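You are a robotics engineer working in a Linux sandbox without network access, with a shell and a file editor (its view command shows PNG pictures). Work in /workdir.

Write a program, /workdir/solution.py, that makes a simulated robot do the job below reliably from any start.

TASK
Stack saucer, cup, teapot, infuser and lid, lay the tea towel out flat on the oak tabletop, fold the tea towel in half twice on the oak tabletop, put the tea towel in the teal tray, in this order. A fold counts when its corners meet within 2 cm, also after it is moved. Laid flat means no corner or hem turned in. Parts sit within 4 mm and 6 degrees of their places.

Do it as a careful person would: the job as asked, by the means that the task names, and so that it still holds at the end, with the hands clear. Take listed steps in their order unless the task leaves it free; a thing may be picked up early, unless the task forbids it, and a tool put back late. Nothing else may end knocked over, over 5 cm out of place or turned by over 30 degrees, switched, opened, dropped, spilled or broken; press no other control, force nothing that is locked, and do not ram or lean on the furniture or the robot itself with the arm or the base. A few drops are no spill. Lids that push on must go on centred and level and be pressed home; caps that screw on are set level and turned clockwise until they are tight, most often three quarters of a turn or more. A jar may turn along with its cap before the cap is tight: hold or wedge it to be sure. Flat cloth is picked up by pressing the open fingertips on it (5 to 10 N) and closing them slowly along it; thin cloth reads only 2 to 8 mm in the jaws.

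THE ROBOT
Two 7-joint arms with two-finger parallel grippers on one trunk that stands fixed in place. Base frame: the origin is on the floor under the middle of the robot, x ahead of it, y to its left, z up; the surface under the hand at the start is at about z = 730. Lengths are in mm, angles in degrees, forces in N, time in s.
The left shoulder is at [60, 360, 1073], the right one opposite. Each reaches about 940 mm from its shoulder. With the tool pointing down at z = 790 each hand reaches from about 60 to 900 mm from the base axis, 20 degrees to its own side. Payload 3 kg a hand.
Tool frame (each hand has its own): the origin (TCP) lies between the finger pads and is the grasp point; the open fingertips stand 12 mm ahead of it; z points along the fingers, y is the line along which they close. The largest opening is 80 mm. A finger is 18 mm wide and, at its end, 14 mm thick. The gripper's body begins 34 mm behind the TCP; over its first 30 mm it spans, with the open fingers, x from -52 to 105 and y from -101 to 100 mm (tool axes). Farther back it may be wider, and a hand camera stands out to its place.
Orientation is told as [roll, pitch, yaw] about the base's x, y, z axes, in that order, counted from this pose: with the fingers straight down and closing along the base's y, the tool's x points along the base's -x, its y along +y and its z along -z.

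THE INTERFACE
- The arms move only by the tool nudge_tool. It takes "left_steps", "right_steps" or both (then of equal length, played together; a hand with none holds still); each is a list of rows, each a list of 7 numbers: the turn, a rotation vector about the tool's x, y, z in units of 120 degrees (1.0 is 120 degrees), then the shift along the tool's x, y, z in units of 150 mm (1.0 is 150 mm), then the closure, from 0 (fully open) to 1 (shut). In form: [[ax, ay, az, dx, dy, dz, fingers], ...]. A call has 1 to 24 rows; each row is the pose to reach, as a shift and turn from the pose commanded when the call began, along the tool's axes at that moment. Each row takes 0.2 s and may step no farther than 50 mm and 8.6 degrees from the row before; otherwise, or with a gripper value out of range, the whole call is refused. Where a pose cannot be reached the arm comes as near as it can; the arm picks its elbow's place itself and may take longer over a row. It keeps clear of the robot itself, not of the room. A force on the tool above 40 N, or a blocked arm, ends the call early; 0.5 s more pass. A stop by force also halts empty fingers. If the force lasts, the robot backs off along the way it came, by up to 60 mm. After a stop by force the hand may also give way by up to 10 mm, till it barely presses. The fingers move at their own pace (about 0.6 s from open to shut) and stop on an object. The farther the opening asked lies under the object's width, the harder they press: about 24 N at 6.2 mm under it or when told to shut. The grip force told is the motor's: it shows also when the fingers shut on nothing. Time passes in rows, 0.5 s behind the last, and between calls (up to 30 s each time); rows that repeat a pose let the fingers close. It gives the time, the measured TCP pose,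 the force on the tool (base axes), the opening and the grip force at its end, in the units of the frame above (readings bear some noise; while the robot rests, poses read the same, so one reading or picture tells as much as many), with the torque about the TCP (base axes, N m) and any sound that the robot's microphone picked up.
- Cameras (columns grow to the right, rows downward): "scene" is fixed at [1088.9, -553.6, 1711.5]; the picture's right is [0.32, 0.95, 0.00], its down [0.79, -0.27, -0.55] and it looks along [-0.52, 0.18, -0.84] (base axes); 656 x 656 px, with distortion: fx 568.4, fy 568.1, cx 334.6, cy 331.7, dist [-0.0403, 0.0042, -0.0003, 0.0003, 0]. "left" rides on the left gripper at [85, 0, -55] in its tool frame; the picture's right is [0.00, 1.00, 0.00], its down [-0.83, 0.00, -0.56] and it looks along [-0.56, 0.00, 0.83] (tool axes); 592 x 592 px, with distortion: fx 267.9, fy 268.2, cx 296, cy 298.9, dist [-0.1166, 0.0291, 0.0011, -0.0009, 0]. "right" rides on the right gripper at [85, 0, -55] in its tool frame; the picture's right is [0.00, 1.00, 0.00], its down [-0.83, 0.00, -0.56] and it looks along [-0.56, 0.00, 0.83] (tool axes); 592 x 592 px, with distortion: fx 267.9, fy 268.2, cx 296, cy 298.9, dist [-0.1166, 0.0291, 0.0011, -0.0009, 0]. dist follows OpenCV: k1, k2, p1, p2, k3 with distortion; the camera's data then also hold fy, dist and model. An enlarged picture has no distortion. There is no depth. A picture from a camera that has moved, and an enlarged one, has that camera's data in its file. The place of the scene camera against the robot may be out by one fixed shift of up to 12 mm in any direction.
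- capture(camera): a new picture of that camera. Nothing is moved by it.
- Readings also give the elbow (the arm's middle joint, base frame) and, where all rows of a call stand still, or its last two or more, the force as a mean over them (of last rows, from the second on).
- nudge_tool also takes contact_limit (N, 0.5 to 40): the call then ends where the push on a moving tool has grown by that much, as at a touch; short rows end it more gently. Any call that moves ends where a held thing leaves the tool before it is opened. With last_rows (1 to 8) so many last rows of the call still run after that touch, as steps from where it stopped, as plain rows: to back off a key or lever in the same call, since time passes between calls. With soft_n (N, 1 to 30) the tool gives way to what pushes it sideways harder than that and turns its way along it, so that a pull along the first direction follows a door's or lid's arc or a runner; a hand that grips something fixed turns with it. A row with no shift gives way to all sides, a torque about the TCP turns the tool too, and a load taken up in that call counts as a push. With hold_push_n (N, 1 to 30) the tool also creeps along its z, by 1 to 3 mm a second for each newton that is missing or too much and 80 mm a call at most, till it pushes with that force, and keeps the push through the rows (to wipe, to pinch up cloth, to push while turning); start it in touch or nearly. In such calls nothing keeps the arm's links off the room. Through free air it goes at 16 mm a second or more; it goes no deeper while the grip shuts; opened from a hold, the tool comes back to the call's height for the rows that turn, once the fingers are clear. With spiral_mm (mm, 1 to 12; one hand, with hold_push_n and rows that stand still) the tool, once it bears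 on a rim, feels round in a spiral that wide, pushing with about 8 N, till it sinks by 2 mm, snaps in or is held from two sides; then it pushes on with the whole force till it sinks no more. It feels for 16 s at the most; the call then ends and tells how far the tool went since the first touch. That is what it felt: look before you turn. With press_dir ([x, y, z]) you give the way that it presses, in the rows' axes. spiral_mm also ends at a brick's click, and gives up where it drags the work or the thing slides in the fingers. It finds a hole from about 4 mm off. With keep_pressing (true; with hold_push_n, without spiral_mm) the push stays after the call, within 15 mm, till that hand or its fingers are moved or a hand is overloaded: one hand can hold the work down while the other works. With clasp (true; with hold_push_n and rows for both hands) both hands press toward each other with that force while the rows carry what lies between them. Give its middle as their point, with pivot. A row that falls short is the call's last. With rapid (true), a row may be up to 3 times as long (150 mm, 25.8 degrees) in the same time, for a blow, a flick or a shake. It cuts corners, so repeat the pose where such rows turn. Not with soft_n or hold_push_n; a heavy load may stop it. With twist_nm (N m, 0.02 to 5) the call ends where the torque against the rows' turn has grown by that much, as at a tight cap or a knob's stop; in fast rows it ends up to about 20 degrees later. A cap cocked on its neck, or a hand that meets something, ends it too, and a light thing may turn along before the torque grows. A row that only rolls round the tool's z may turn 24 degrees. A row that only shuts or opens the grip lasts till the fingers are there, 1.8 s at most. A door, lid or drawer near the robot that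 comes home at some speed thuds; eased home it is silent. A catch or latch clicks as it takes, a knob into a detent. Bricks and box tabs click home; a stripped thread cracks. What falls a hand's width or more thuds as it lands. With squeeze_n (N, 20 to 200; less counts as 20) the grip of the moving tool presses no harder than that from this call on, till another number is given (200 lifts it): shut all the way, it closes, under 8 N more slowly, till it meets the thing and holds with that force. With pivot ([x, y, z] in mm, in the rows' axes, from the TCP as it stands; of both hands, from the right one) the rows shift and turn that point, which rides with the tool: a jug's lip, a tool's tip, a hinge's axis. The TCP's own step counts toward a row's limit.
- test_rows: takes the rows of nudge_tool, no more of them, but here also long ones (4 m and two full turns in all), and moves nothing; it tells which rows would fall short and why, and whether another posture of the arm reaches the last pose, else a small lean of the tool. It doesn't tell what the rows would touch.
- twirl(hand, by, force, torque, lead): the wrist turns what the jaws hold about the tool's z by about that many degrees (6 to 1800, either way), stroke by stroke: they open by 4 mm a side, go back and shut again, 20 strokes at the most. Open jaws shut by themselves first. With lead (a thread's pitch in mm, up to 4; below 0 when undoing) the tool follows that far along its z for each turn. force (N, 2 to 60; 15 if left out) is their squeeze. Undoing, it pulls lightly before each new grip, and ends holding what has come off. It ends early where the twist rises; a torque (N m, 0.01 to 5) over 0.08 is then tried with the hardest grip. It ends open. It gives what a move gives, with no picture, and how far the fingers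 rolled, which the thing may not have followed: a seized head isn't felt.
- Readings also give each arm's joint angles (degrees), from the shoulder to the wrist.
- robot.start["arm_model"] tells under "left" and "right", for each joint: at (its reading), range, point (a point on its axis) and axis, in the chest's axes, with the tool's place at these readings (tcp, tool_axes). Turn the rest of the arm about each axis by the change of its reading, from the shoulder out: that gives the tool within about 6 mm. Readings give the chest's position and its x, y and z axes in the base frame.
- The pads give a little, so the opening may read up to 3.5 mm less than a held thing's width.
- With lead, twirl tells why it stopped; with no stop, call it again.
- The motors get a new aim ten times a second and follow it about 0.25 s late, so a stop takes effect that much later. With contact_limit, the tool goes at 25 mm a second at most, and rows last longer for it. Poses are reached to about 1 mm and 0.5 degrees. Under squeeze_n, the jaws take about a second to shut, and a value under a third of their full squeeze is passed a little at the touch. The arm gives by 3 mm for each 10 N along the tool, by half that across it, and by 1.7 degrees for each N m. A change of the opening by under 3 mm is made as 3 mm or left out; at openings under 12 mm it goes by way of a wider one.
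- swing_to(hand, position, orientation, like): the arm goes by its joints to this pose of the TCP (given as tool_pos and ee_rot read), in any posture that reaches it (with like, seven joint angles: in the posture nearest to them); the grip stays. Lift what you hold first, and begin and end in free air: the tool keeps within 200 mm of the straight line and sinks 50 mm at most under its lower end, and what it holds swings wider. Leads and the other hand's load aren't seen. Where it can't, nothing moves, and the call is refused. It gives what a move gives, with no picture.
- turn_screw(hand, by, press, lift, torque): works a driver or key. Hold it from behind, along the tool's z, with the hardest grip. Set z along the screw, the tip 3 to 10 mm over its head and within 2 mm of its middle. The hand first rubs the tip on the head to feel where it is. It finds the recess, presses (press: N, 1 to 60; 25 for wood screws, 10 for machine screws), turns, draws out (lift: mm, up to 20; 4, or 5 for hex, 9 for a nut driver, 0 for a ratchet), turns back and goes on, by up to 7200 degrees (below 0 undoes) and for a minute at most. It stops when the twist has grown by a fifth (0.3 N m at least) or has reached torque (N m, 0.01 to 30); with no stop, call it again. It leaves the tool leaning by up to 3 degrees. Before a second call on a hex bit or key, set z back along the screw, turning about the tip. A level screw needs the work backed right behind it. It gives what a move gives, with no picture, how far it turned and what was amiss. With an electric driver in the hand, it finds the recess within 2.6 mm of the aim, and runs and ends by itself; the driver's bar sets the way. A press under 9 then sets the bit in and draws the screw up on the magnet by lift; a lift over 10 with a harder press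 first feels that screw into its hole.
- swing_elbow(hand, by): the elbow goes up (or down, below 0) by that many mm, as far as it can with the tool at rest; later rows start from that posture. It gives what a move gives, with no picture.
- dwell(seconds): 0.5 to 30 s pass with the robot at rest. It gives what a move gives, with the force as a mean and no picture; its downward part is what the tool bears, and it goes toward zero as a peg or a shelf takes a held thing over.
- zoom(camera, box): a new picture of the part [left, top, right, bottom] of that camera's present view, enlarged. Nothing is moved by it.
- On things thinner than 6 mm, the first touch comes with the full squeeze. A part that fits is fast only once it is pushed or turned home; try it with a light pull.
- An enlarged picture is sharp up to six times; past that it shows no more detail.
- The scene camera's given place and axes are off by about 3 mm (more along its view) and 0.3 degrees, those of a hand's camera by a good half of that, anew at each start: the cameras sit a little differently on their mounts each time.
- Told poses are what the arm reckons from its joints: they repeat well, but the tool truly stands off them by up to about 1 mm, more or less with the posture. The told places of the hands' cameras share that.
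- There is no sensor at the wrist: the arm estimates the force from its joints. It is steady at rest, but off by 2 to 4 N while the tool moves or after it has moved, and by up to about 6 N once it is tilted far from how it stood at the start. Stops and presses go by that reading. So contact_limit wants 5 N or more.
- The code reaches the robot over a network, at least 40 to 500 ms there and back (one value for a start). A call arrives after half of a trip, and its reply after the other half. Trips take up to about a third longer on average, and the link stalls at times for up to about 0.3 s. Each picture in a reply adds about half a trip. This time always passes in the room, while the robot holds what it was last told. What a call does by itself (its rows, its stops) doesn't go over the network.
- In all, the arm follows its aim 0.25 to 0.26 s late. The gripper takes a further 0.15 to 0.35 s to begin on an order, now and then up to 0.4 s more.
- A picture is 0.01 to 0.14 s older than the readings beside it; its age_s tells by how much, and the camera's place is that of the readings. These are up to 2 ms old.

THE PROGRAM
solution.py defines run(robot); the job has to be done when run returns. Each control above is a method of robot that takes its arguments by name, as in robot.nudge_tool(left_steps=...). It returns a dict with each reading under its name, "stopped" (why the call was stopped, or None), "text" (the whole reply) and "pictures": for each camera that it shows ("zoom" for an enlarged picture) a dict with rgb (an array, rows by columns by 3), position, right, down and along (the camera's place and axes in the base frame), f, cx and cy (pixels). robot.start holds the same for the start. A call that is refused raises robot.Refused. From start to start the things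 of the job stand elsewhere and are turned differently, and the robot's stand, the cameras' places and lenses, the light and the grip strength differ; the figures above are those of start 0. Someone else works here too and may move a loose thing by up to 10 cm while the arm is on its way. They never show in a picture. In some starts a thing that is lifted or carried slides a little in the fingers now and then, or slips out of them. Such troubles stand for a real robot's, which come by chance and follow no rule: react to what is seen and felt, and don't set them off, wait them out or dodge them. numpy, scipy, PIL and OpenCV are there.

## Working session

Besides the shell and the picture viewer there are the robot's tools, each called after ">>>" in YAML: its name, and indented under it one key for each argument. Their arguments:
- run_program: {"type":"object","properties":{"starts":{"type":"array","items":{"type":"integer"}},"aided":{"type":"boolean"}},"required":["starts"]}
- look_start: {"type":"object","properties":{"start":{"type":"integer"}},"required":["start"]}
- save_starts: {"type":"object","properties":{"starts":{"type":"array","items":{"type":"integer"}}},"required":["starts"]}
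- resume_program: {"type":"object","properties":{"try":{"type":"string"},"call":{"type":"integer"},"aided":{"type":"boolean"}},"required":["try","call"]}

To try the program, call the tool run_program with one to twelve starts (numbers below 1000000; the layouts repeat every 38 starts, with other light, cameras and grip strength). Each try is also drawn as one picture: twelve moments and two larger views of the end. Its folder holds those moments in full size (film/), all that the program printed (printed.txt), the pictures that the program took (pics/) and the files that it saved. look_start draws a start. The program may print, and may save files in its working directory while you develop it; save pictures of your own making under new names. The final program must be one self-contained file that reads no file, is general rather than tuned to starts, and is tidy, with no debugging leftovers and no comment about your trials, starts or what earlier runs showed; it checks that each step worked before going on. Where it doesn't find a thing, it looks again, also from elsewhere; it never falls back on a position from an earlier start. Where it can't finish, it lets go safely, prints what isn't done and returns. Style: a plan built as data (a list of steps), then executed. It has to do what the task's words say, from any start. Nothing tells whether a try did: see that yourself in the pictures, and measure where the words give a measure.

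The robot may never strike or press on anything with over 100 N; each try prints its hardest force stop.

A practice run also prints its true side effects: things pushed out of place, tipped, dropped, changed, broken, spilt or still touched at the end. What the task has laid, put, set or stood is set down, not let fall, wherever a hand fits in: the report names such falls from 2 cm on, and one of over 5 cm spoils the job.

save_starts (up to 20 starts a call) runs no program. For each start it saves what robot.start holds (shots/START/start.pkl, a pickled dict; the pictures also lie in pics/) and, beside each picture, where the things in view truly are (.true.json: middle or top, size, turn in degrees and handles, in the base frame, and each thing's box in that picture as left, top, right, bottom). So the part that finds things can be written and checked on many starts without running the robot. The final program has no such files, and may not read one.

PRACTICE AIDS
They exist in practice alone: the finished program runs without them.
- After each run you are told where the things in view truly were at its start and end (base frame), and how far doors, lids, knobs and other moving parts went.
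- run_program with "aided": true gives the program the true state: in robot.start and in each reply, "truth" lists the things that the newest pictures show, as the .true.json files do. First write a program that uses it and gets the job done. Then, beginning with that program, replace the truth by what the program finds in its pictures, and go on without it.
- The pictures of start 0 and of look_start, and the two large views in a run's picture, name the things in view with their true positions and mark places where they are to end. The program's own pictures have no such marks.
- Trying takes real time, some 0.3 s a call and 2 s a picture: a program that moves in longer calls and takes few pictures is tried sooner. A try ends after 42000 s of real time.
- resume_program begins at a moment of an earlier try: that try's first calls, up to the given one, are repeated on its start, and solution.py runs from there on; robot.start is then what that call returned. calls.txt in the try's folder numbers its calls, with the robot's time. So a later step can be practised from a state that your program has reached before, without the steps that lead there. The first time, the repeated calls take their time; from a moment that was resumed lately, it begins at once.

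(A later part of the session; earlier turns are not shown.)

```bash
cd /workdir; cat dev/fold.py dev/dbg.py dev/poses.py dev/e31.py dev/e32.py dev/e24.py dev/m1.py
```

```text
# ---------------------------------------------------------------- folding

INSET = 21.0
PACKET = TOWEL / 2
HEADINGS = np.arange(-180.0, 180.0, 15.0)


def fold_path(low, brush):
    """The crease's way down, as distances from its end and heights. The hems first brush the table, then trail."""
    return (low + brush + 30.0, low + 30.0), (low + brush + 10.0, low + 7.0), (low + 10.0, low - 12.0), (0.45 * low, 0.6 * low), (0.0, 27.0)


def off_free_table(job, points, margin):
    """A cost for cloth that lies at these points, near a tray or the table's edge."""
    return lacking(np.minimum(clear_of_trays(job, points), -job.table.outside(TABLE_HALF, points)), margin, 3.0)


def piece_cost(job, middles, angles, size):
    """The same for whole rectangles of this size, with their first side along the headings."""
    return np.max([off_free_table(job, middles + bearing(angles) * u * size[0] + bearing(angles + 90.0) * v * size[1], 16.0)
                   for u, v in product((-0.5, 0.0, 0.5), repeat=2)], 0)


def creasing_cost(job, middles, angles, length):
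    """How badly the hands, back to back, could pinch the ends of lines of this length."""
    costs = []
    for line in (angles, angles + 180.0):
        half, places = bearing(line) * (length / 2 - INSET), at_height(middles, TABLE_Z + 22.0)
        costs.append(stage_cost(job, {"left": (places - half, line), "right": (places + half, line + 180.0)}, 300.0))
    return np.minimum(*costs)


def slide(job, frame, goal):
    """Presses on the middle of the folded towel and slides it, turning as well, from one frame to another."""
    posts, options, turned = job.posts(), [], wrap(goal.angle - frame.angle)
    for hand in HANDS:
        for cost, poses in press_poses(job, hand, [(0.0, frame.centre, frame.angle + yaw) for yaw in (0.0, 90.0)], OPEN):
            p, axes = poses[hand]
            q, final = p + goal.centre - frame.centre, turn(UP, turned) @ axes
            if abs(wrist_roll(hand, q, yaw_of(final)) - wrist_roll(hand, p, yaw_of(axes)) - turned) < 120.0:
                options.append((cost + job.pose_cost(hand, q, final, OPEN, posts), poses))
    poses = reachable(job, options, OPEN)
    (hand, (_, axes)), = poses.items()
    press(job, poses, OPEN, 6.0, False)
    job.rig.move(hand, (job.rig.aim[hand][0] + goal.centre - frame.centre, turn(UP, turned) @ axes), (),
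                 step=15.0, swing=7.0, hold_push_n=6.0, press_dir=[float(x) for x in -axes[2]])
    release(job, [hand], OPEN)
    job.towel, job.crease = goal.centre, job.crease + turned


def bring_within_reach(job, frame, size):
    """Slides the folded towel to where both hands can pinch its middle line, the frame's u, if they can't here."""
    middles, angles = job.table.grid(220.0, 140.0, 20.0)[:, :, None], frame.angle + np.arange(-90.0, 91.0, 15.0)
    costs = creasing_cost(job, middles, angles, size[0]) + piece_cost(job, middles, angles, size)
    costs += 40.0 + norm(middles - frame.centre) / 10.0 + np.abs(angles - frame.angle) / 5.0
    here = creasing_cost(job, frame.centre, frame.angle, size[0])
    note('within', here, costs.min())
    if here > costs.min():
        i, j, k = np.unravel_index(np.argmin(costs), costs.shape)
        slide(job, frame, Frame(middles[i, j, 0], angles[k]))
    return here > costs.min()


def pinch_middle_line(job, outline, frame, size, gap, force):
    """Pinches the towel with both hands near the ends of its middle line, the frame's u."""
    reach = size[0] / 2 - INSET
    ends = [frame.at(u, outline.edges_across(frame, u * 0.8).mean()) for u in (-reach, reach)]
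    angle = heading(ends[1] - ends[0])
    note('ends', [job.table.local(e) for e in ends], 'towel')
    options = []
    for first in HANDS:
        for cost, poses in press_pairs(job, {first: [(0.0, ends[0], angle)], other(first): [(0.0, ends[1], angle)]}, gap):
            facing = sum(np.dot(axes[:, 0], frame.centre - p) > 0.0 for p, axes in poses.values())
            options.append((cost + 15.0 * facing, poses))
    if not pinch(job, reachable(job, options, gap), gap, force):
        raise Failed("the towel's middle line was not gripped")


def fold_lays(job, hang, path, outlook):
    """The ways to lay down the towel that hangs from the hands, with costs; outlook gives those for the next step."""
    aim = job.rig.aim
    line = aim["right"][0] - aim["left"][0]
    span = norm(line)
    grid = np.meshgrid(np.arange(-260.0, 201.0, 20.0), np.arange(-160.0, 141.0, 20.0), HEADINGS, (1.0, -1.0))
    u, v, angle, side = (x.ravel() for x in grid)
    grips = [yaw_of(aim[hand][1]) - heading(line) for hand in HANDS]
    lays = Lays(*job.table.at(u, v).T[:2], job.table.angle + angle, side, *grips)
    turned = np.abs(wrap(lays.angle - heading(line)))
    costs = turned / 6.0 + norm(lays.at(0.0, path[0][0]) - at_height(aim["left"][0] + line / 2, TABLE_Z)) / 25.0
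    costs += piece_cost(job, lays.at(0.0, (path[1][0] - 10.0) / 2), lays.angle, (span + 2 * INSET, path[1][0] + 10.0))
    best = np.flatnonzero((costs < 90.0) & (turned < 125.0))
    lays = lays[best]
    stages = lays.stages(span, path)
    costs = costs[best] + sum(stage_cost(job, stages[i], upright) for i, upright in ((0, 50.0), (2, 50.0), (4, 150.0))) / 2
    for hand in HANDS:
        roll = wrist_roll(hand, *stages[0][hand]) - wrist_roll(hand, aim[hand][0], yaw_of(aim[hand][1]))
        costs += IMPOSSIBLE * (np.abs(roll) > 170.0)
    return lays, costs + outlook(lays.at(0.0, hang / 2 - 16.0), lays.onward())


def lay_fold(job, hang, path, outlook):
    """Lifts the pinched line till both halves hang together, and lays them down."""
    span = norm(job.rig.aim["right"][0] - job.rig.aim["left"][0])
    lays, costs = fold_lays(job, hang, path, outlook)
    lift = raised(job, HANDS, path[0][1] + 10.0)
    lay = lays[choose(job, "lay the fold down", costs, lambda index: legs_through(
        job, [lift] + lays[index].stages(span, path)))]
    convey(job, [lift], step=30.0); miss(job, 'hang', lay.onward())
    convey(job, lay.stages(span, path)[:3], 28.0); miss(job, 'brush', lay.onward())
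    convey(job, lay.stages(span, path)[3:], 28.0); miss(job, 'down', lay.onward())
    release(job, HANDS, 24.0, bearing(lay.onward()) * 45.0)
    job.towel, job.crease = lay.at(0.0, hang / 2 - 16.0), float(lay.onward())
    job.outline = see_towel(job, closely=True)
    frame, size = job.outline.box(job.crease)
    note('fold', job.table.local(job.towel), job.table.local(frame.centre), frame.angle - job.table.angle, size, job.outline.dents(frame, size), 'towel'); miss(job, 'fold')


def fold_across(job):
    """Folds the flat towel so that its short edges meet."""
    frame, size = job.outline.box(job.table.angle + 90.0)
    pinch_middle_line(job, job.outline, frame, size, 50.0, 9.0)
    lay_fold(job, PACKET[0], fold_path(194.0, 55.0), lambda middles, creases: np.minimum(creasing_cost(job, middles, creases, PACKET[0]), 80.0))


def tray_frame(job):
    """The teal tray's frame, with v pointing to the free part of the table."""
    return Frame(job.tray.centre, job.table.angle + wrap(job.tray.angle - job.table.angle, 180.0))


def boarding_cost(job, middles, creases):
    """How far packets lie from the place beside the tray, with the crease toward it, from which they go in."""
    tray = tray_frame(job)
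    return np.minimum(np.abs(wrap(creases - tray.angle + 90.0)) / 2.0, 25.0) + norm(middles - tray.at(0.0, 220.0)) / 15.0


def fold_again(job):
    """Folds the towel at right angles to its first crease."""
    if bring_within_reach(job, *job.outline.box(job.crease)):
        job.outline = see_towel(job, closely=True); miss(job, 'slid')
    pinch_middle_line(job, job.outline, *job.outline.box(job.crease), OPEN, 14.0); miss(job, 'pinch2')
    lay_fold(job, PACKET[1], fold_path(116.0, 110.0), lambda middles, creases: boarding_cost(job, middles, creases))


def put_away(job):
    """Takes the packet by its last crease and draws it over the rim into the tray."""
    tray = tray_frame(job)
    frame, size = job.outline.box(job.crease)
    if abs(wrap(frame.angle - tray.angle + 90.0)) > 20.0 or abs(tray.local(frame.centre)[0]) > 50.0:
        slide(job, frame, Frame(tray.at(0.0, 225.0), tray.angle - 90.0))
        job.outline = see_towel(job); miss(job, 'slid')
        frame, size = job.outline.box(job.crease)
    grip = frame.at(size[0] / 2 - 18.0, 0.0)
    options = [option for hand in HANDS for option in press_poses(job, hand, [(0.0, grip, frame.angle + 90.0)], 60.0)]

    def stages_of(poses):
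        (hand, (p, axes)), = poses.items()
        yaw = yaw_of(axes) + tray.angle - 90.0 - frame.angle
        return [{hand: (p + UP * 25.0, yaw_of(axes))}] + [
            {hand: (tray.at(0.0, v, h), yaw)} for v, h in ((130, 68), (70, 70), (0, 62), (-48, 45), (-42, 28))]

    poses = reachable(job, [(cost + sum(stage_cost(job, x) for x in stages_of(poses)[1:4]), poses) for cost, poses in options], 60.0)
    if not pinch(job, poses, 60.0, 8.0):
        raise Failed("the packet was not gripped")
    miss(job, 'scoop')
    convey(job, stages_of(poses), step=20.0)
    release(job, list(poses), 26.0)
    job.towel = tray.centre
    job.outline = see_towel(job)
    note('tray', tray.local(job.outline.rim).min(0), tray.local(job.outline.rim).max(0), 'towel'); miss(job, 'tray')


# ---- development only
import os, pickle, re, sys
START = int(re.search(r'start(\d+)', os.getcwd()).group(1)) if re.search(r'start(\d+)', os.getcwd()) else -1
LOG = open('log.txt', 'a', buffering=1) if START >= 0 else sys.stdout
TRUTH = {}
JOB = []
NCALL = [0]
def log(*a): print(*a, file=LOG)
def r1(v): return np.round(np.asarray(v, float), 1).tolist()
STD = ('time_s', 'left_', 'right_', 'chest', 'left joints', 'right joints')
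_call = Rig.call
def _logged(self, control, **kw):
    t = time.time()
    if not TRUTH:
        for th in self.robot.start.get('truth') or []: TRUTH[th['name']] = th
    rep = _call(self, control, **kw); NCALL[0] += 1
    for th in rep.get('truth') or []: TRUTH[th['name']] = th
    s = '#%d %s' % (NCALL[0], control)
    if control in ('nudge_tool', 'swing_to', 'dwell'):
        for h in HANDS:
            if h+'_steps' in kw or kw.get('hand') == h:
                s += ' %s[%d] %s %s F%s w%.1f/%.0f' % (h[0].upper(), len(kw.get(h+'_steps', [])), rep[h+'_tool_pos'], rep[h+'_ee_rot'], rep.get(h+'_mean force', rep[h+'_wrist_force']), rep[h+'_width'], rep[h+'_finger_force'])
        s += ' t=%s' % rep['time_s']
    else: s += ' %s' % kw.get('camera', '')
    if control == 'test_rows' and not any('would fall' in k for k in rep): return rep
    if control in ('capture', 'zoom'):
        pic = list(rep['pictures'].values())[0]
        os.makedirs('shots', exist_ok=True)
        cv2.imwrite('shots/%03d.png' % NCALL[0], np.asarray(pic['rgb'])[..., ::-1])
        pickle.dump(dict(pic={k: v for k, v in pic.items() if k != 'rgb'}, truth=dict(TRUTH), camera=kw['camera'], control=control,
                         cast=self.cast.get(kw['camera']), reading={k: v for k, v in self.reading.items() if k not in ('pictures', 'text', 'truth', 'arm_model')}), open('shots/%03d.pkl' % NCALL[0], 'wb'))
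    extra = [l for l in rep.get('text', '').split('\n') if l and not l.startswith(STD)] if control not in ('capture', 'zoom') else []
    log(s, 'real=%.0f' % (time.time()-t), ('STOP ' + str(rep['stopped'])) if rep.get('stopped') else '', *[e for e in extra if e != rep.get('stopped')])
    return rep
Rig.call = _logged
def truth(rig, name):
    if not TRUTH:
        for th in rig.robot.start.get('truth') or []: TRUTH[th['name']] = th
    return TRUTH[name]
def corners(rig, say=True):
    t = truth(rig, 'tea towel'); C = np.array(t['own_corners'])
    if say: log('   towel', C.astype(int).tolist(), t['lies_open'], t['top_z'], 'sides', [int(norm(C[i]-C[(i+1) % 4])) for i in range(4)])
    return C

NAMES = dict(saucer='blue-rimmed saucer', cup='wide teacup', teapot='little teapot', infuser='tea infuser', lid='teapot lid')
def fmt(a):
    if isinstance(a, Part):
        t = TRUTH.get(NAMES[a.name])
        if not t: return a.name
        c = np.array(t['centre'], float)-(14*bearing(t['yaw']) if a is CUP else 0)
        return '%s[true %s y%d t%d]' % (a.name, r1(c), t['yaw'], t['tilt'])
    if isinstance(a, Placing): return 'foot%s tilt%s h%.0f' % (r1(a.foot), r1(np.degrees(a.axis[:2])), a.handle)
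    if isinstance(a, Frame): return 'frame%s %.1f' % (r1(a.centre[:2]), a.angle)
    if isinstance(a, View): return ''
    if isinstance(a, Outline): return 'outline(%.0f%% sure %.2f)' % (a.area/TOWEL.prod()*100, a.sure.mean())
    if isinstance(a, str) and a == 'towel':
        t = TRUTH.get('tea towel')
        if not t or not JOB or not JOB[0].table: return a
        return 'TRUE%s %s' % (str([np.round(JOB[0].table.local(c)).astype(int).tolist() for c in t['own_corners']]).replace(' ', ''), t['lies_open'])
    if isinstance(a, str) and a == 'low' and 'tea towel' in TRUTH:
        C = np.array(TRUTH['tea towel']['own_corners']); i = np.argsort(C[:, 2]); return 'LOW%d%s next+%d' % (i[0], str(C[i[0]].astype(int).tolist()).replace(' ', ''), C[i[1], 2] - C[i[0], 2])
    if isinstance(a, str) and a == 'held' and 'tea towel' in TRUTH:
        C = np.array(TRUTH['tea towel']['own_corners']); rig = JOB[0].rig
        return ' '.join('%s:c%d@%d' % (h[0], np.argmin(norm(C - rig.pose(h)[0])), norm(C - rig.pose(h)[0]).min()) for h in HANDS) + ' sides' + str([int(norm(C[i] - C[(i + 1) % 4])) for i in range(4)]).replace(' ', '')
    if isinstance(a, (float, np.floating)): return '%.2f' % a
    if isinstance(a, np.ndarray): return str(r1(a))
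    if isinstance(a, (tuple, list)): return '(' + ' '.join(fmt(x) for x in a) + ')'
    return str(a)
def note(*a): log('   >', *[fmt(x) for x in a])
POSES = {0: ([561.0, -400.0], 0.0, [493.0, -701.0], -2.0), 1: ([711.0, -50.0], 0.0, [643.0, -353.0], -1.0), 2: ([644.0, 78.0], 45.0, [783.0, -198.0], 47.0), 3: ([611.0, -50.0], 0.0, [537.0, -345.0], -3.0), 4: ([611.0, -400.0], 0.0, [490.0, -695.0], -5.0), 5: ([611.0, -400.0], 0.0, [543.0, -700.0], 1.0), 6: ([611.0, -50.0], 0.0, [524.0, -345.0], 5.0), 7: ([661.0, 0.0], 0.0, [622.0, -304.0], -3.0), 8: ([561.0, -400.0], 0.0, [475.0, -712.0], 0.0), 9: ([680.0, 43.0], 45.0, [825.0, -234.0], 46.0), 10: ([644.0, 149.0], 45.0, [824.0, -87.0], 46.0), 11: ([711.0, -50.0], 0.0, [607.0, -350.0], 1.0), 12: ([680.0, 114.0], 45.0, [817.0, -166.0], 43.0), 13: ([680.0, 43.0], 45.0, [823.0, -226.0], 47.0), 14: ([680.0, 43.0], 45.0, [812.0, -248.0], 42.0), 15: ([611.0, -50.0], 0.0, [533.0, -353.0], -3.0), 16: ([611.0, -50.0], 0.0, [519.0, -351.0], 0.0), 17: ([661.0, 0.0], 0.0, [623.0, -301.0], -2.0), 18: ([680.0, 43.0], 45.0, [851.0, -217.0], 45.0), 19: ([611.0, -50.0], 0.0, [524.0, -347.0], -5.0), 20: ([680.0, 114.0], 45.0, [836.0, -144.0], 42.0), 21: ([611.0, -50.0], 0.0, [521.0, -358.0], -2.0), 22: ([680.0, 43.0], 45.0, [845.0, -197.0], 46.0), 23: ([680.0, 43.0], 45.0, [839.0, -238.0], 45.0), 24: ([680.0, 43.0], 45.0, [853.0, -209.0], 47.0), 25: ([611.0, -50.0], 0.0, [498.0, -354.0], -1.0), 26: ([511.0, -50.0], 0.0, [436.0, -351.0], 0.0), 27: ([511.0, -50.0], 0.0, [438.0, -351.0], 1.0), 28: ([661.0, 0.0], 0.0, [580.0, -306.0], -3.0), 29: ([644.0, 78.0], 45.0, [803.0, -178.0], 40.0), 30: ([680.0, 43.0], 45.0, [847.0, -207.0], 40.0), 31: ([680.0, 43.0], 45.0, [829.0, -221.0], 45.0), 32: ([511.0, -350.0], 0.0, [416.0, -652.0], 4.0), 33: ([661.0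, 0.0], 0.0, [557.0, -295.0], -6.0), 34: ([644.0, 78.0], 45.0, [787.0, -205.0], 49.0), 35: ([611.0, -50.0], 0.0, [560.0, -340.0], -3.0), 36: ([680.0, 43.0], 45.0, [845.0, -198.0], 46.0), 37: ([680.0, 43.0], 45.0, [828.0, -227.0], 40.0)}

def setup(job):
    c, a, b, ba = POSES[START % 38]; job.table = tb = Frame((*c, 0), a)
    job.tray = Frame((*b, 0), ba) if b else Frame(tb.at(-80, -300), a)
    job.tea_tray = Frame(tb.at(-71, 278), tb.angle); z = 4.
    for p in PARTS: job.placings[p] = Placing(tb.at(-176, 230, z), UP, tb.angle); z += p.seat
    job.placings[SAUCER] = Placing(tb.at(-176, 230, 4.), UP); job.towel = tb.at(-80, -20)
    job.placings[Part('other', 110., 72., 0, (), ())] = Placing(tb.at(0, 290, 4.), UP)
def true_outline(job):
    C = np.array(truth(job.rig, 'tea towel')['own_corners'], float); o = Outline.__new__(Outline)
    if np.cross(C[1] - C[0], C[2] - C[1])[2] < 0: C = C[::-1]
    o.rim = np.vstack([np.linspace(C[i], C[(i + 1) % 4], int(norm(C[i] - C[(i + 1) % 4]) / 2), endpoint=False) for i in range(4)]); o.middle = C.mean(0)
    return o
def miss(job, what, angle=None):
    C = np.array(truth(job.rig, 'tea towel')['own_corners'], float)
    if angle is None: angle = getattr(job, 'crease', job.table.angle)
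    L = Frame(C.mean(0), angle).local(C); f = lambda v: str(np.round(v).astype(int).tolist()).replace(' ', '')
    D = [norm(C[i] - C[j]) for i, j in ((0, 3), (1, 2), (0, 1), (3, 2), (0, 2), (1, 3))]
    log('   > MISS', what, f(L), 'f1', f(D[:2]), 'max', int(max(D)), 'w', [job.rig.width(h) for h in HANDS if job.holds(h)], 't', job.rig.reading['time_s'])
def run(robot):
    job = Job(robot); JOB.append(job); setup(job)
    try:
        job.outline = true_outline(job)
        fold_across(job); fold_again(job); put_away(job)
    except Exception:
        import traceback; log(traceback.format_exc())
def scoop_test(job, force, gap, inside):
    frame, size = job.outline.box(job.crease); grip = frame.at(size[0] / 2 - inside, 0.0)
    poses = reachable(job, press_poses(job, 'right', [(0.0, grip, frame.angle + 90.0)], gap), gap)
    miss(job, 'TEST %s' % ((force, gap, inside),)); pinch(job, poses, gap, force); miss(job, 'scoop'); job.rig.capture('right')
    yaw = yaw_of(poses['right'][1])
    convey(job, [{'right': (grip + frame.u * u + UP * h, yaw)} for u, h in ((10, 50), (50, 70), (75, 30))], step=20.0); miss(job, 'dragged')
    release(job, ['right'], 24.0, frame.u * 25.0); job.towel = frame.centre + frame.u * 50
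    job.outline = see_towel(job); miss(job, 'after')
def run(robot):
    job = Job(robot); JOB.append(job); setup(job)
    try:
        job.outline = true_outline(job)
        fold_across(job); fold_again(job)
        slide(job, job.outline.box(job.crease)[0], Frame(tray_frame(job).at(0.0, 345.0), tray_frame(job).angle - 90.0))
        job.outline = see_towel(job)
        scoop_test(job, 22., 60., 18.); scoop_test(job, 22., 80., 30.); scoop_test(job, 22., 48., 12.)
    except Exception:
        import traceback; log(traceback.format_exc())
def setup(job):
    rig = job.rig; T = lambda n: truth(rig, n)
    t = T('oak tabletop'); job.table = tb = Frame(np.array(t['top'], float), t['yaw'] + 90)
    t = TRUTH.get('basket'); job.tray = Frame(np.array(t['top'], float), t['yaw'] + 90) if t else Frame(tb.at(-80, -300), tb.angle)
    job.tea_tray = Frame(tb.at(-71, 278), tb.angle); z = 4.
    for p in PARTS: job.placings[p] = Placing(tb.at(-176, 230, z), UP, tb.angle); z += p.seat
    job.placings[SAUCER] = Placing(tb.at(-176, 230, 4.), UP); job.towel = tb.at(-50, 0)
    job.placings[Part('other', 110., 72., 0, (), ())] = Placing(tb.at(0, 290, 4.), UP)
LIMIT = 190
def run(robot):
    job = Job(robot); JOB.append(job); setup(job)
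    try:
        for it in range(8):
            if len(job.free_hands()) == 2:
                release(job, [h for h in HANDS if job.rig.gap[h] < OPEN], OPEN)
                job.outline = see_towel(job); note('STATE', it, job.rig.reading['time_s'])
                if is_flat(job, job.outline) or job.outline.area > 0.95 * TOWEL.prod():
                    job.outline = see_towel(job, closely=True); is_flat(job, job.outline)
                    fold_lengthwise(job); fold_across(job); put_away(job); job.park(*HANDS); note('END', job.rig.reading['time_s'])
                    break
            if job.rig.reading['time_s'] > LIMIT: break
            try: open_out(job, it)
            except Failed as e: note('FAILED', e, job.rig.reading['time_s'])
    except Exception:
        import traceback; log(traceback.format_exc())
def run(robot):
    job = Job(robot)
    try:
        survey(job); note('survey', job.table, job.tray, job.tea_tray, *[x for kv in job.placings.items() for x in kv])
        for part, base in zip(PARTS[1:], PARTS):
            for attempt in range(3):
                try: stack(job, part, base); break
                except Failed as e: note('FAILED', e)
            else: break
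    except Failed as e: note('FAILED', e)
    job.park(*HANDS)
```

```bash
cd /workdir; cat dev/stack.py; cat dev/mock.py
```

```text
# ---------------------------------------------------------------- stacking

HOVER = 95.0


def sight_part(job, hand, part, guess):
    """The part's placing from where the hand is, or None if it isn't near the guess."""
    view = job.rig.zoom(hand, guess.at(part.height * 0.7), part.radius + 28.0)
    placing, match = fit_part(view, part, guess, 10.0)
    marks = mark_match([view], [surfaces(view)], part, placing.foot, placing.axis, on_ground=False)
    note('sight', part, placing, match, marks)
    if match < 0.33 or marks < 0.65 or placing.tilt() > 25.0:
        return None
    if part.limbs:
        placing.handle += wrap(handle_heading([view], part, placing) - placing.handle,
                               180.0 if part is TEAPOT else 360.0)
    return placing


def measure(job, hand, part, last=None):
    """The mean of two looks at a part from opposite sides, or None if it isn't near where it was."""
    guess = job.placings[part]
    job.hover(guess.at(part.height), HOVER, [hand], last)
    if hand not in job.rig.cast:
        job.capture(hand)
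    first = sight_part(job, hand, part, guess)
    if first is None:
        return None
    job.turn_half_round(hand)
    guess = Placing(first.at(part.height) - guess.axis * part.height, guess.axis, first.handle)
    second = sight_part(job, hand, part, guess)
    if second is None or norm((first.at(part.height) - second.at(part.height))[:2]) > 12.0:
        return None
    placing = Placing((first.foot + second.foot) / 2, unit(first.axis + second.axis), (first.handle + second.handle) / 2)
    note('measure', part, placing)
    return placing


def find_again(job, part):
    """Searches round a part's last place, then over the whole table."""
    places = [job.placings[part].foot] + [job.table.at(u, v) for u, v in ((-60, 260), (-60, 0), (100, 200), (-60, -260))]
    taken = [(neighbour, placing.foot) for neighbour, placing in job.placings.items() if neighbour is not part]
    views = []
    for place in places:
        views.append(job.look(at_height(place, TABLE_Z), 330.0))
        found = search_parts(views, [part], job.table, taken)
        if found:
            job.placings[part] = found[part]
            if part.limbs:
                found[part].handle = handle_heading(views, part, found[part])
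            return
    raise Failed("the %s was not found" % part.name)


def floor_under(job, p):
    """The height of the tabletop or of the tea tray's floor at a point."""
    on_tray = np.all(np.abs(job.tea_tray.local(p)[:2]) < TEA_TRAY_HALF)
    return TABLE_Z + TRAY_FLOOR * on_tray


def inspect(job, hand, part, last=None):
    """Measures a part from close by, following it if it has been moved. Heights are taken from what it stands on."""
    for _ in range(3):
        placing = measure(job, hand, part, last)
        if placing:
            middle, base = placing.at(part.height * 0.8), job.under.get(part)
            floor = job.placings[base].foot[2] + base.seat if base else floor_under(job, middle)
            if placing.tilt() < 2.5:
                placing.foot, placing.axis = middle - UP * part.height * 0.8, UP
            if abs(placing.foot[2] - floor) < 8.0:
                placing.foot[2] = floor + 0.6 * part.radius * norm(placing.axis[:2])
            job.placings[part] = placing
            return placing
        find_again(job, part)
    raise Failed("the %s could not be measured" % part.name)


def grasp_pose(part, placing, yaw, side, lean):
    """The tool's pose on a part; side tells on which side of the tool the part's axis lies."""
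    radius, height, inward = part.grip
    across = bearing(yaw + 90.0) * side
    axes = turn(np.cross(across, UP), inward) @ tool_axes(yaw, lean)
    return placing.foot + tipped(placing.axis) @ (UP * height - across * radius), tipped(placing.axis) @ axes


def seat_of(job, base):
    """The placing that the next part has when it sits on the base."""
    placing = job.placings[base]
    return Placing(placing.at(base.height * 0.8) + UP * (base.seat - base.height * 0.8), UP, placing.handle)


def plan_transfer(job, part, seat, spins, hands=HANDS):
    """Chooses hand, grasp and one of the turns for taking a part to a placing."""
    source = job.placings[part]
    posts, end_posts = job.posts(skip=[part]), job.posts(skip=PARTS[:PARTS.index(part) + 1])
    grasps = [(yaw, 1.0) for yaw in np.arange(0.0, 360.0, 15.0)]
    if part is CUP:
        grasps = [(source.handle + way - 90.0 * side, side) for way in (0.0, 90.0, -90.0) for side in (1.0, -1.0)]
    options = []
    for hand, (yaw, side), lean in product(hands, grasps, (0.0, 10.0, -10.0, 20.0, -20.0, -30.0)):
        p, axes = grasp_pose(part, source, yaw, side, lean)
        cost = job.pose_cost(hand, p, axes, part.jaws[0], posts) + strain(hand, at_height(p, seat.foot[2] + 90.0), axes)
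        cost += abs(lean) * (3.0 if part is TEAPOT else 1.0) + job.turn_cost(hand, p, axes)
        cost += norm(job.rig.aim[hand][0] - p) / 50.0
        for spin in spins if cost < IMPOSSIBLE else ():
            q, final = grasp_pose(part, seat, yaw + spin, side, lean)
            roll = abs(wrist_roll(hand, q, yaw + spin) - wrist_roll(hand, p, yaw))
            total = cost + job.pose_cost(hand, q, final, part.jaws[0], end_posts) + roll / 20.0
            options.append((total + strain(hand, q + UP * 70.0, final), hand, yaw, side, lean, spin))
    if not options or min(options)[0] >= IMPOSSIBLE:
        raise Failed("no hand can take the %s to its place" % part.name)
    note('plan', part, min(options))
    return min(options)[1:]


def holds(rig, hand, part):
    return abs(rig.width(hand) - part.jaws[1]) < 3.5


def let_go(job, hand, gap, rise=70.0):
    rig = job.rig
    p, axes = rig.aim[hand]
    rig.move(hand, (None, None, gap))
    rig.move(hand, (p + UP * 30.0,), (p + UP * rise,), step=30.0)


def pick(job, hand, part, p, axes):
    """Closes the hand on a part at a pose. Gives how far the tool stands from that pose, in its own axes."""
    rig, gap, wanted = job.rig, part.jaws[0], p
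    job.park(other(hand))
    above = p + job.placings[part].axis * 20.0
    job.go({hand: (above + UP * 30.0, axes, gap)})
    clear = rig.move(hand, (above,), (), step=15.0, contact_limit=8.0)
    if clear and part is TEAPOT:
        rig.move(hand, (p - UP * 7.0,), step=8.0, contact_limit=5.0)
        wanted = p = at_height(p, rig.pose(hand)[0][2] + 2.0)
    if clear and rig.move(hand, (p,), step=8.0, contact_limit=8.0):
        rig.move(hand, (None, None, 0.0))
    if not holds(rig, hand, part):
        let_go(job, hand, gap)
        raise Failed("the %s was not gripped" % part.name)
    return axes.T @ (rig.pose(hand)[0] - wanted) * [1.0, 0.0, 1.0]


def carry(job, hand, part, p, axes):
    """Takes the held part to a pose of the tool, no higher than needed."""
    rig = job.rig
    here, now = rig.aim[hand]
    posts = job.posts(skip=[part])
    track = np.linspace(here, p, 12)[:, None, :2]
    near = np.linalg.norm(track - posts[:, :2], axis=-1).min(0) < posts[:, 2] + part.grip[0] + 90.0
    z = max(p[2], here[2] + 25.0, posts[near, 3].max(initial=0.0) + part.grip[1] + 15.0)
    across = rig.route(hand, (at_height(here, z), now), (at_height(p, z), axes))
    rig.move(hand, (here + UP * 12.0,), (at_height(here, z),), *across, (p,), (), step=28.0, swing=6.0)
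    if not holds(rig, hand, part):
        job.under.pop(part, None)
        job.placings[part] = Placing(at_height(rig.pose(hand)[0], TABLE_Z), UP)
        let_go(job, hand, part.jaws[0])
        find_again(job, part)
        raise Failed("the %s slipped out of the fingers" % part.name)


def lower(job, hand, p, axes, beyond):
    """Lowers the held part until it bears on something. Gives the height left to the pose, or None without a touch."""
    rig = job.rig
    rig.move(hand, (at_height(p, rig.aim[hand][0][2]), axes), ())
    if rig.move(hand, (p - UP * beyond,), step=5.0, contact_limit=6.0):
        return None
    return rig.pose(hand)[0][2] - p[2]


def put_down(job, hand, part, spot, p, axes):
    """Stands the held part on a free spot, for which the tool has this pose."""
    carry(job, hand, part, p + UP * 25.0, axes)
    lower(job, hand, p, axes, 10.0)
    job.under.pop(part, None)
    job.placings[part] = spot
    let_go(job, hand, part.jaws[0])


def take_off(job, part):
    """Takes a part off the stack and back to where it came from."""
    spot = job.homes[part]
    spins = [wrap(spot.handle - job.placings[part].handle)] if part.limbs else (-45.0, 0.0, 45.0)
    hand, yaw, side, lean, spin = plan_transfer(job, part, spot, spins)
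    pick(job, hand, part, *grasp_pose(part, job.placings[part], yaw, side, lean))
    put_down(job, hand, part, spot, *grasp_pose(part, spot, yaw + spin, side, lean))


def plan_stacking(job, part, base, hands=HANDS):
    """Chooses hand, grasp and turn for putting a part on its base. Handles end up along the table's depth."""
    handle, spins = job.placings[part].handle, np.arange(-90.0, 91.0, 45.0)
    if part.limbs:
        spins = [wrap(job.table.angle + way - handle) for way in (0.0, 180.0)]
    if part is TEAPOT:
        spins = [wrap(job.placings[base].handle - handle)]
    return plan_transfer(job, part, seat_of(job, base), spins, hands)


def stack(job, part, base):
    """Puts a part on its base and checks how it sits."""
    if part in job.under:
        take_off(job, part)
    hand = plan_stacking(job, part, base)[0]
    inspect(job, hand, base)
    source = inspect(job, hand, part, plan_stacking(job, part, base, [hand])[1])
    hand, yaw, side, lean, spin = plan_stacking(job, part, base, [hand])
    grasp = grasp_pose(part, source, yaw, side, lean)
    miss = pick(job, hand, part, *grasp)
    seat = seat_of(job, base)
    p, axes = grasp_pose(part, seat, yaw + spin, side, lean)
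    p = p + axes @ miss
    carry(job, hand, part, p + UP * (base.height - base.seat + 12.0), axes)
    left = lower(job, hand, p, axes, 4.0)
    note('down', part, left, job.capture(hand))
    if left is None or left > 7.0:
        put_down(job, hand, part, source, *grasp)
        raise Failed("the %s did not go into the %s" % (part.name, base.name))
    job.homes[part], job.under[part] = source, base
    job.placings[part] = Placing(seat.foot.copy(), UP, source.handle + spin)
    let_go(job, hand, part.jaws[0])
    placing = inspect(job, hand, part)
    off = placing.at(part.height * 0.8) - seat.at(part.height * 0.8)
    note('seated', part, off, placing.tilt())
    if placing.tilt() > 3.0 or norm(off[:2]) > 2.8 or abs(off[2]) > 6.0:
        raise Failed("the %s does not sit on the %s" % (part.name, base.name))
# smoke test of solution.py on a kinematics-free mock robot: python dev/mock.py START [-v]
import sys, pickle, json, inspect as insp, numpy as np, cv2, time
from scipy.spatial.transform import Rotation
G={'__name__':'sol'}; exec(compile(open('/workdir/solution.py').read(),'solution.py','exec'),G)
globals().update({k:G[k] for k in ('Frame','TOOL_DOWN','CAMERA_AT','CAMERA_AXES','UP','Placing','PARTS','bearing','norm','unit','at_height')})
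N=int(sys.argv[1]); S=pickle.load(open('/workdir/shots/%d/start.pkl'%N,'rb')); T={}
for c in ('scene','left','right'):
    d=json.load(open('/workdir/shots/%d/pics/000_%s.true.json'%(N,c)))
    for t in (d if isinstance(d,list) else d['things']): T[t['name']]=t
t=T['oak tabletop']; TB=Frame(np.array(t.get('top',t.get('centre')),float),t['yaw']+90)
def rect(u,v,a,b): return TB.at(u+np.array([-a,a,a,-a])/2,v+np.array([-b,-b,b,b])/2)
class Mock:
    class Refused(Exception): pass
    def __init__(s):
        s.start=dict(S,truth=list(T.values())); s.r={k:v for k,v in S.items() if k not in('pictures','truth')}; s.t=0; s.state='heap'; s.rounds=0; s.calls=0
        s.pose={h:(np.array(S[h+'_tool_pos'],float),Rotation.from_euler('xyz',S[h+'_ee_rot'],degrees=True).as_matrix()@TOOL_DOWN) for h in('left','right')}
    def reply(s,stopped=None,**k):
        for h,(p,a) in s.pose.items(): s.r[h+'_tool_pos']=p.round(2).tolist(); s.r[h+'_ee_rot']=Rotation.from_matrix(a@TOOL_DOWN).as_euler('xyz',degrees=True).round(2).tolist()
        s.r['time_s']=round(s.t,1); s.calls+=1; return dict(s.r,stopped=stopped,text='',**k)
    def frames(s): return {f.function:f.frame.f_locals for f in insp.stack(0)}
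    def nudge_tool(s,**k):
        F=s.frames(); stopped=None
        for h in('left','right'):
            rows=k.get(h+'_steps')
            if not rows: continue
            R=np.array(rows); assert 1<=len(R)<=24 and R.shape[1]==7 and np.isfinite(R).all()
            assert norm(np.diff(np.vstack([np.zeros(3),R[:,3:6]*150]),axis=0)).max()<=(150.01 if k.get('rapid') else 50.01)
            q=Rotation.from_rotvec(np.vstack([np.zeros(3),R[:,:3]*120]),degrees=True); d=(q[:-1].inv()*q[1:]).as_rotvec(degrees=True)
            assert np.all((norm(d)<(25.8 if k.get('rapid') else 8.61))|((norm(d[:,:2])<1e-3)&(norm(d)<24))),d
            p,a=s.pose[h]; r=R[-1].copy()
            if 'stretch' in F: stopped='touch'; r[3:6]*=max(0,1-(30 if F['stretch']['longest']>400 else 60)/2/norm(r[3:6]*150))
            if 'lower' in F and 'contact_limit' in k: stopped='touch'; r[3:6]*=1-F['lower']['beyond']/norm(r[3:6]*150)
            p,a=p+a@r[3:6]*150,a@q[-1].as_matrix()
            if 'hold_push_n' in k: p=at_height(p,744.)
            s.pose[h]=(p,a); w=80*(1-r[6]); part=next((f['part'] for f in F.values() if isinstance(f.get('part'),G['Part'])),None)
            s.r[h+'_width']=w if w>1 else part.jaws[1] if part and part.jaws else 2.0
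        s.t+=0.2*len(R)+0.8
        if 'release' in F and F['release']['hands']: s.dropped=s.pose[F['release']['hands'][0]][0]
        if 'spread' in F and 'stretch' in F: s.rounds+=1
        for name in('shift_tip','spread','draw_onto_table','fold_lengthwise','fold_across','put_away'):
            if name in F and 'release' in F: s.state=name
        return s.reply(stopped)
    def test_rows(s,**k):
        assert all(len(v)<=24 for v in k.values()); return {'text':''}
    def dwell(s,**k): return s.reply()
    def towel(s):
        F=s.frames()
        if 'take_next_corner' in F:
            f=F['take_next_corner']; tip=at_height(f['place'],730); p=at_height(f['held'],730); w=np.cross(UP,unit(p-tip))*np.sign(np.cross(p-tip,TB.u)[2])*150
            return np.array([tip,p,tip+w])
        if 'draw_onto_table' in F:
            f=F['draw_onto_table']; return rect(TB.local(f['job'].towel)[0]-60,TB.local(f['job'].towel)[1],392,270)
        if s.state=='shift_tip': return np.array([TB.at(-105,-75),TB.at(-20,-20),TB.at(-40,70),at_height(s.dropped,730)+unit(at_height(s.dropped-TB.at(-50,30),0))*25,TB.at(-110,10)])
        if s.state=='draw_onto_table' and s.rounds==1: return np.array([TB.at(-276,-150),TB.at(60,-150),TB.at(116,-90),TB.at(116,120),TB.at(-276,120)])
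        return {'heap':TB.at([-70,-105,-20,80,-10],[30,-75,-40,100,70]),'spread':rect(-150,0,272,270),'draw_onto_table':rect(-82,G['lane'](G['JOB'][0]),392,270),'fold_lengthwise':rect(-70,0,392,134),'fold_across':rect(-80,0,194,134),'put_away':rect(-80,-300,194,134)}[s.state]
    def capture(s,camera,name=None):
        pic=dict(S['pictures'][camera])
        if camera!='scene':
            p,a=s.pose[camera]; ax=CAMERA_AXES@a.T; pic.update(position=p+a@CAMERA_AT,right=ax[0],down=ax[1],along=ax[2])
        n=pic['rgb'].shape[0]; px=np.stack(np.meshgrid(np.arange(n),np.arange(n)),-1).reshape(-1,1,2).astype(np.float32)
        xy=cv2.undistortPoints(px,np.array([[pic['f'],0,pic['cx']],[0,pic['fy'],pic['cy']],[0,0,1]]),np.array(pic['dist'],float))[:,0]
        ray=np.c_[xy,np.ones(len(xy))]@np.array([pic['right'],pic['down'],pic['along']]); o=np.array(pic['position'])
        rgb=np.full((n*n,3),90,np.uint8)
        for poly,h,col in((rect(0,0,572,840),0,(185,144,98)),(rect(-71,278,350,240),14,(150,95,62)),(rect(-80,-300,250,182),35,(50,125,125)),(s.towel(),2,(190,200,70))):
            P=o+ray*((730+h-o[2])/np.minimum(ray[:,2:],-1e-3)); m=np.zeros((1500,1500),np.uint8)
            cv2.fillPoly(m,[((poly[:,:2]+[200,900])*16).astype(np.int32)],1,shift=4); ij=np.clip(np.round(P[:,:2]+[200,900]),0,1499).astype(int)
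            rgb[m[ij[:,1],ij[:,0]]>0]=col
        F=s.frames()
        if 'take_lowest_corner' in F:
            top=s.pose[F['take_lowest_corner']['holder']][0]; L=400 if F['take_short_edge']['count']==0 else 450; tip=top+[40,-30,-L]
            V=G['View'](dict(pic,rgb=np.zeros((n,n,3),np.uint8))); m=np.full((n,n,3),90,np.uint8)
            for poly in ([tip,tip+[60,60,80],tip+[0,0,200],tip+[-60,-60,80]],): cv2.fillPoly(m,[V.project(np.array(poly)).astype(np.int32)],(190,200,70))
            rgb=m
        pic['rgb']=rgb.reshape(n,n,3); return s.reply(pictures={name or camera:pic})
    def zoom(s,camera,box): return s.capture(camera,'zoom')
AT=[(-176,230),(-41,230),(47,307),(-106,353),(-193,353)]
G['search_parts']=lambda views,parts,table,taken=():{p:Placing(TB.at(*AT[PARTS.index(p)],4.),UP) for p in parts}
G['handle_heading']=lambda v,p,pl: pl.handle or TB.angle+90
G['fit_part']=lambda v,p,g,search=6.:(Placing(g.foot.copy(),g.axis,g.handle),0.7)
G['mark_match']=lambda *a,**k:0.9
if 'log' in G:
    cv2.imwrite=lambda *a:None; G['os'].makedirs=lambda *a,**k:None; G['open']=lambda *a:open('/dev/null','wb')
    G['log']=lambda *a: print(*[(str(x)[-700:] if 'Traceback' in str(x) else str(x))[:1500 if 'Traceback' in str(x) else 200] for x in a]) if '-v' in sys.argv or any(k in ' '.join(map(str,a)) for k in('FAILED','Traceback')) else None
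m=Mock(); t=time.time(); G['run'](m); print(N,'state',m.state,'sim s',round(m.t),'calls',m.calls,'cpu %.0f'%(time.time()-t))
```

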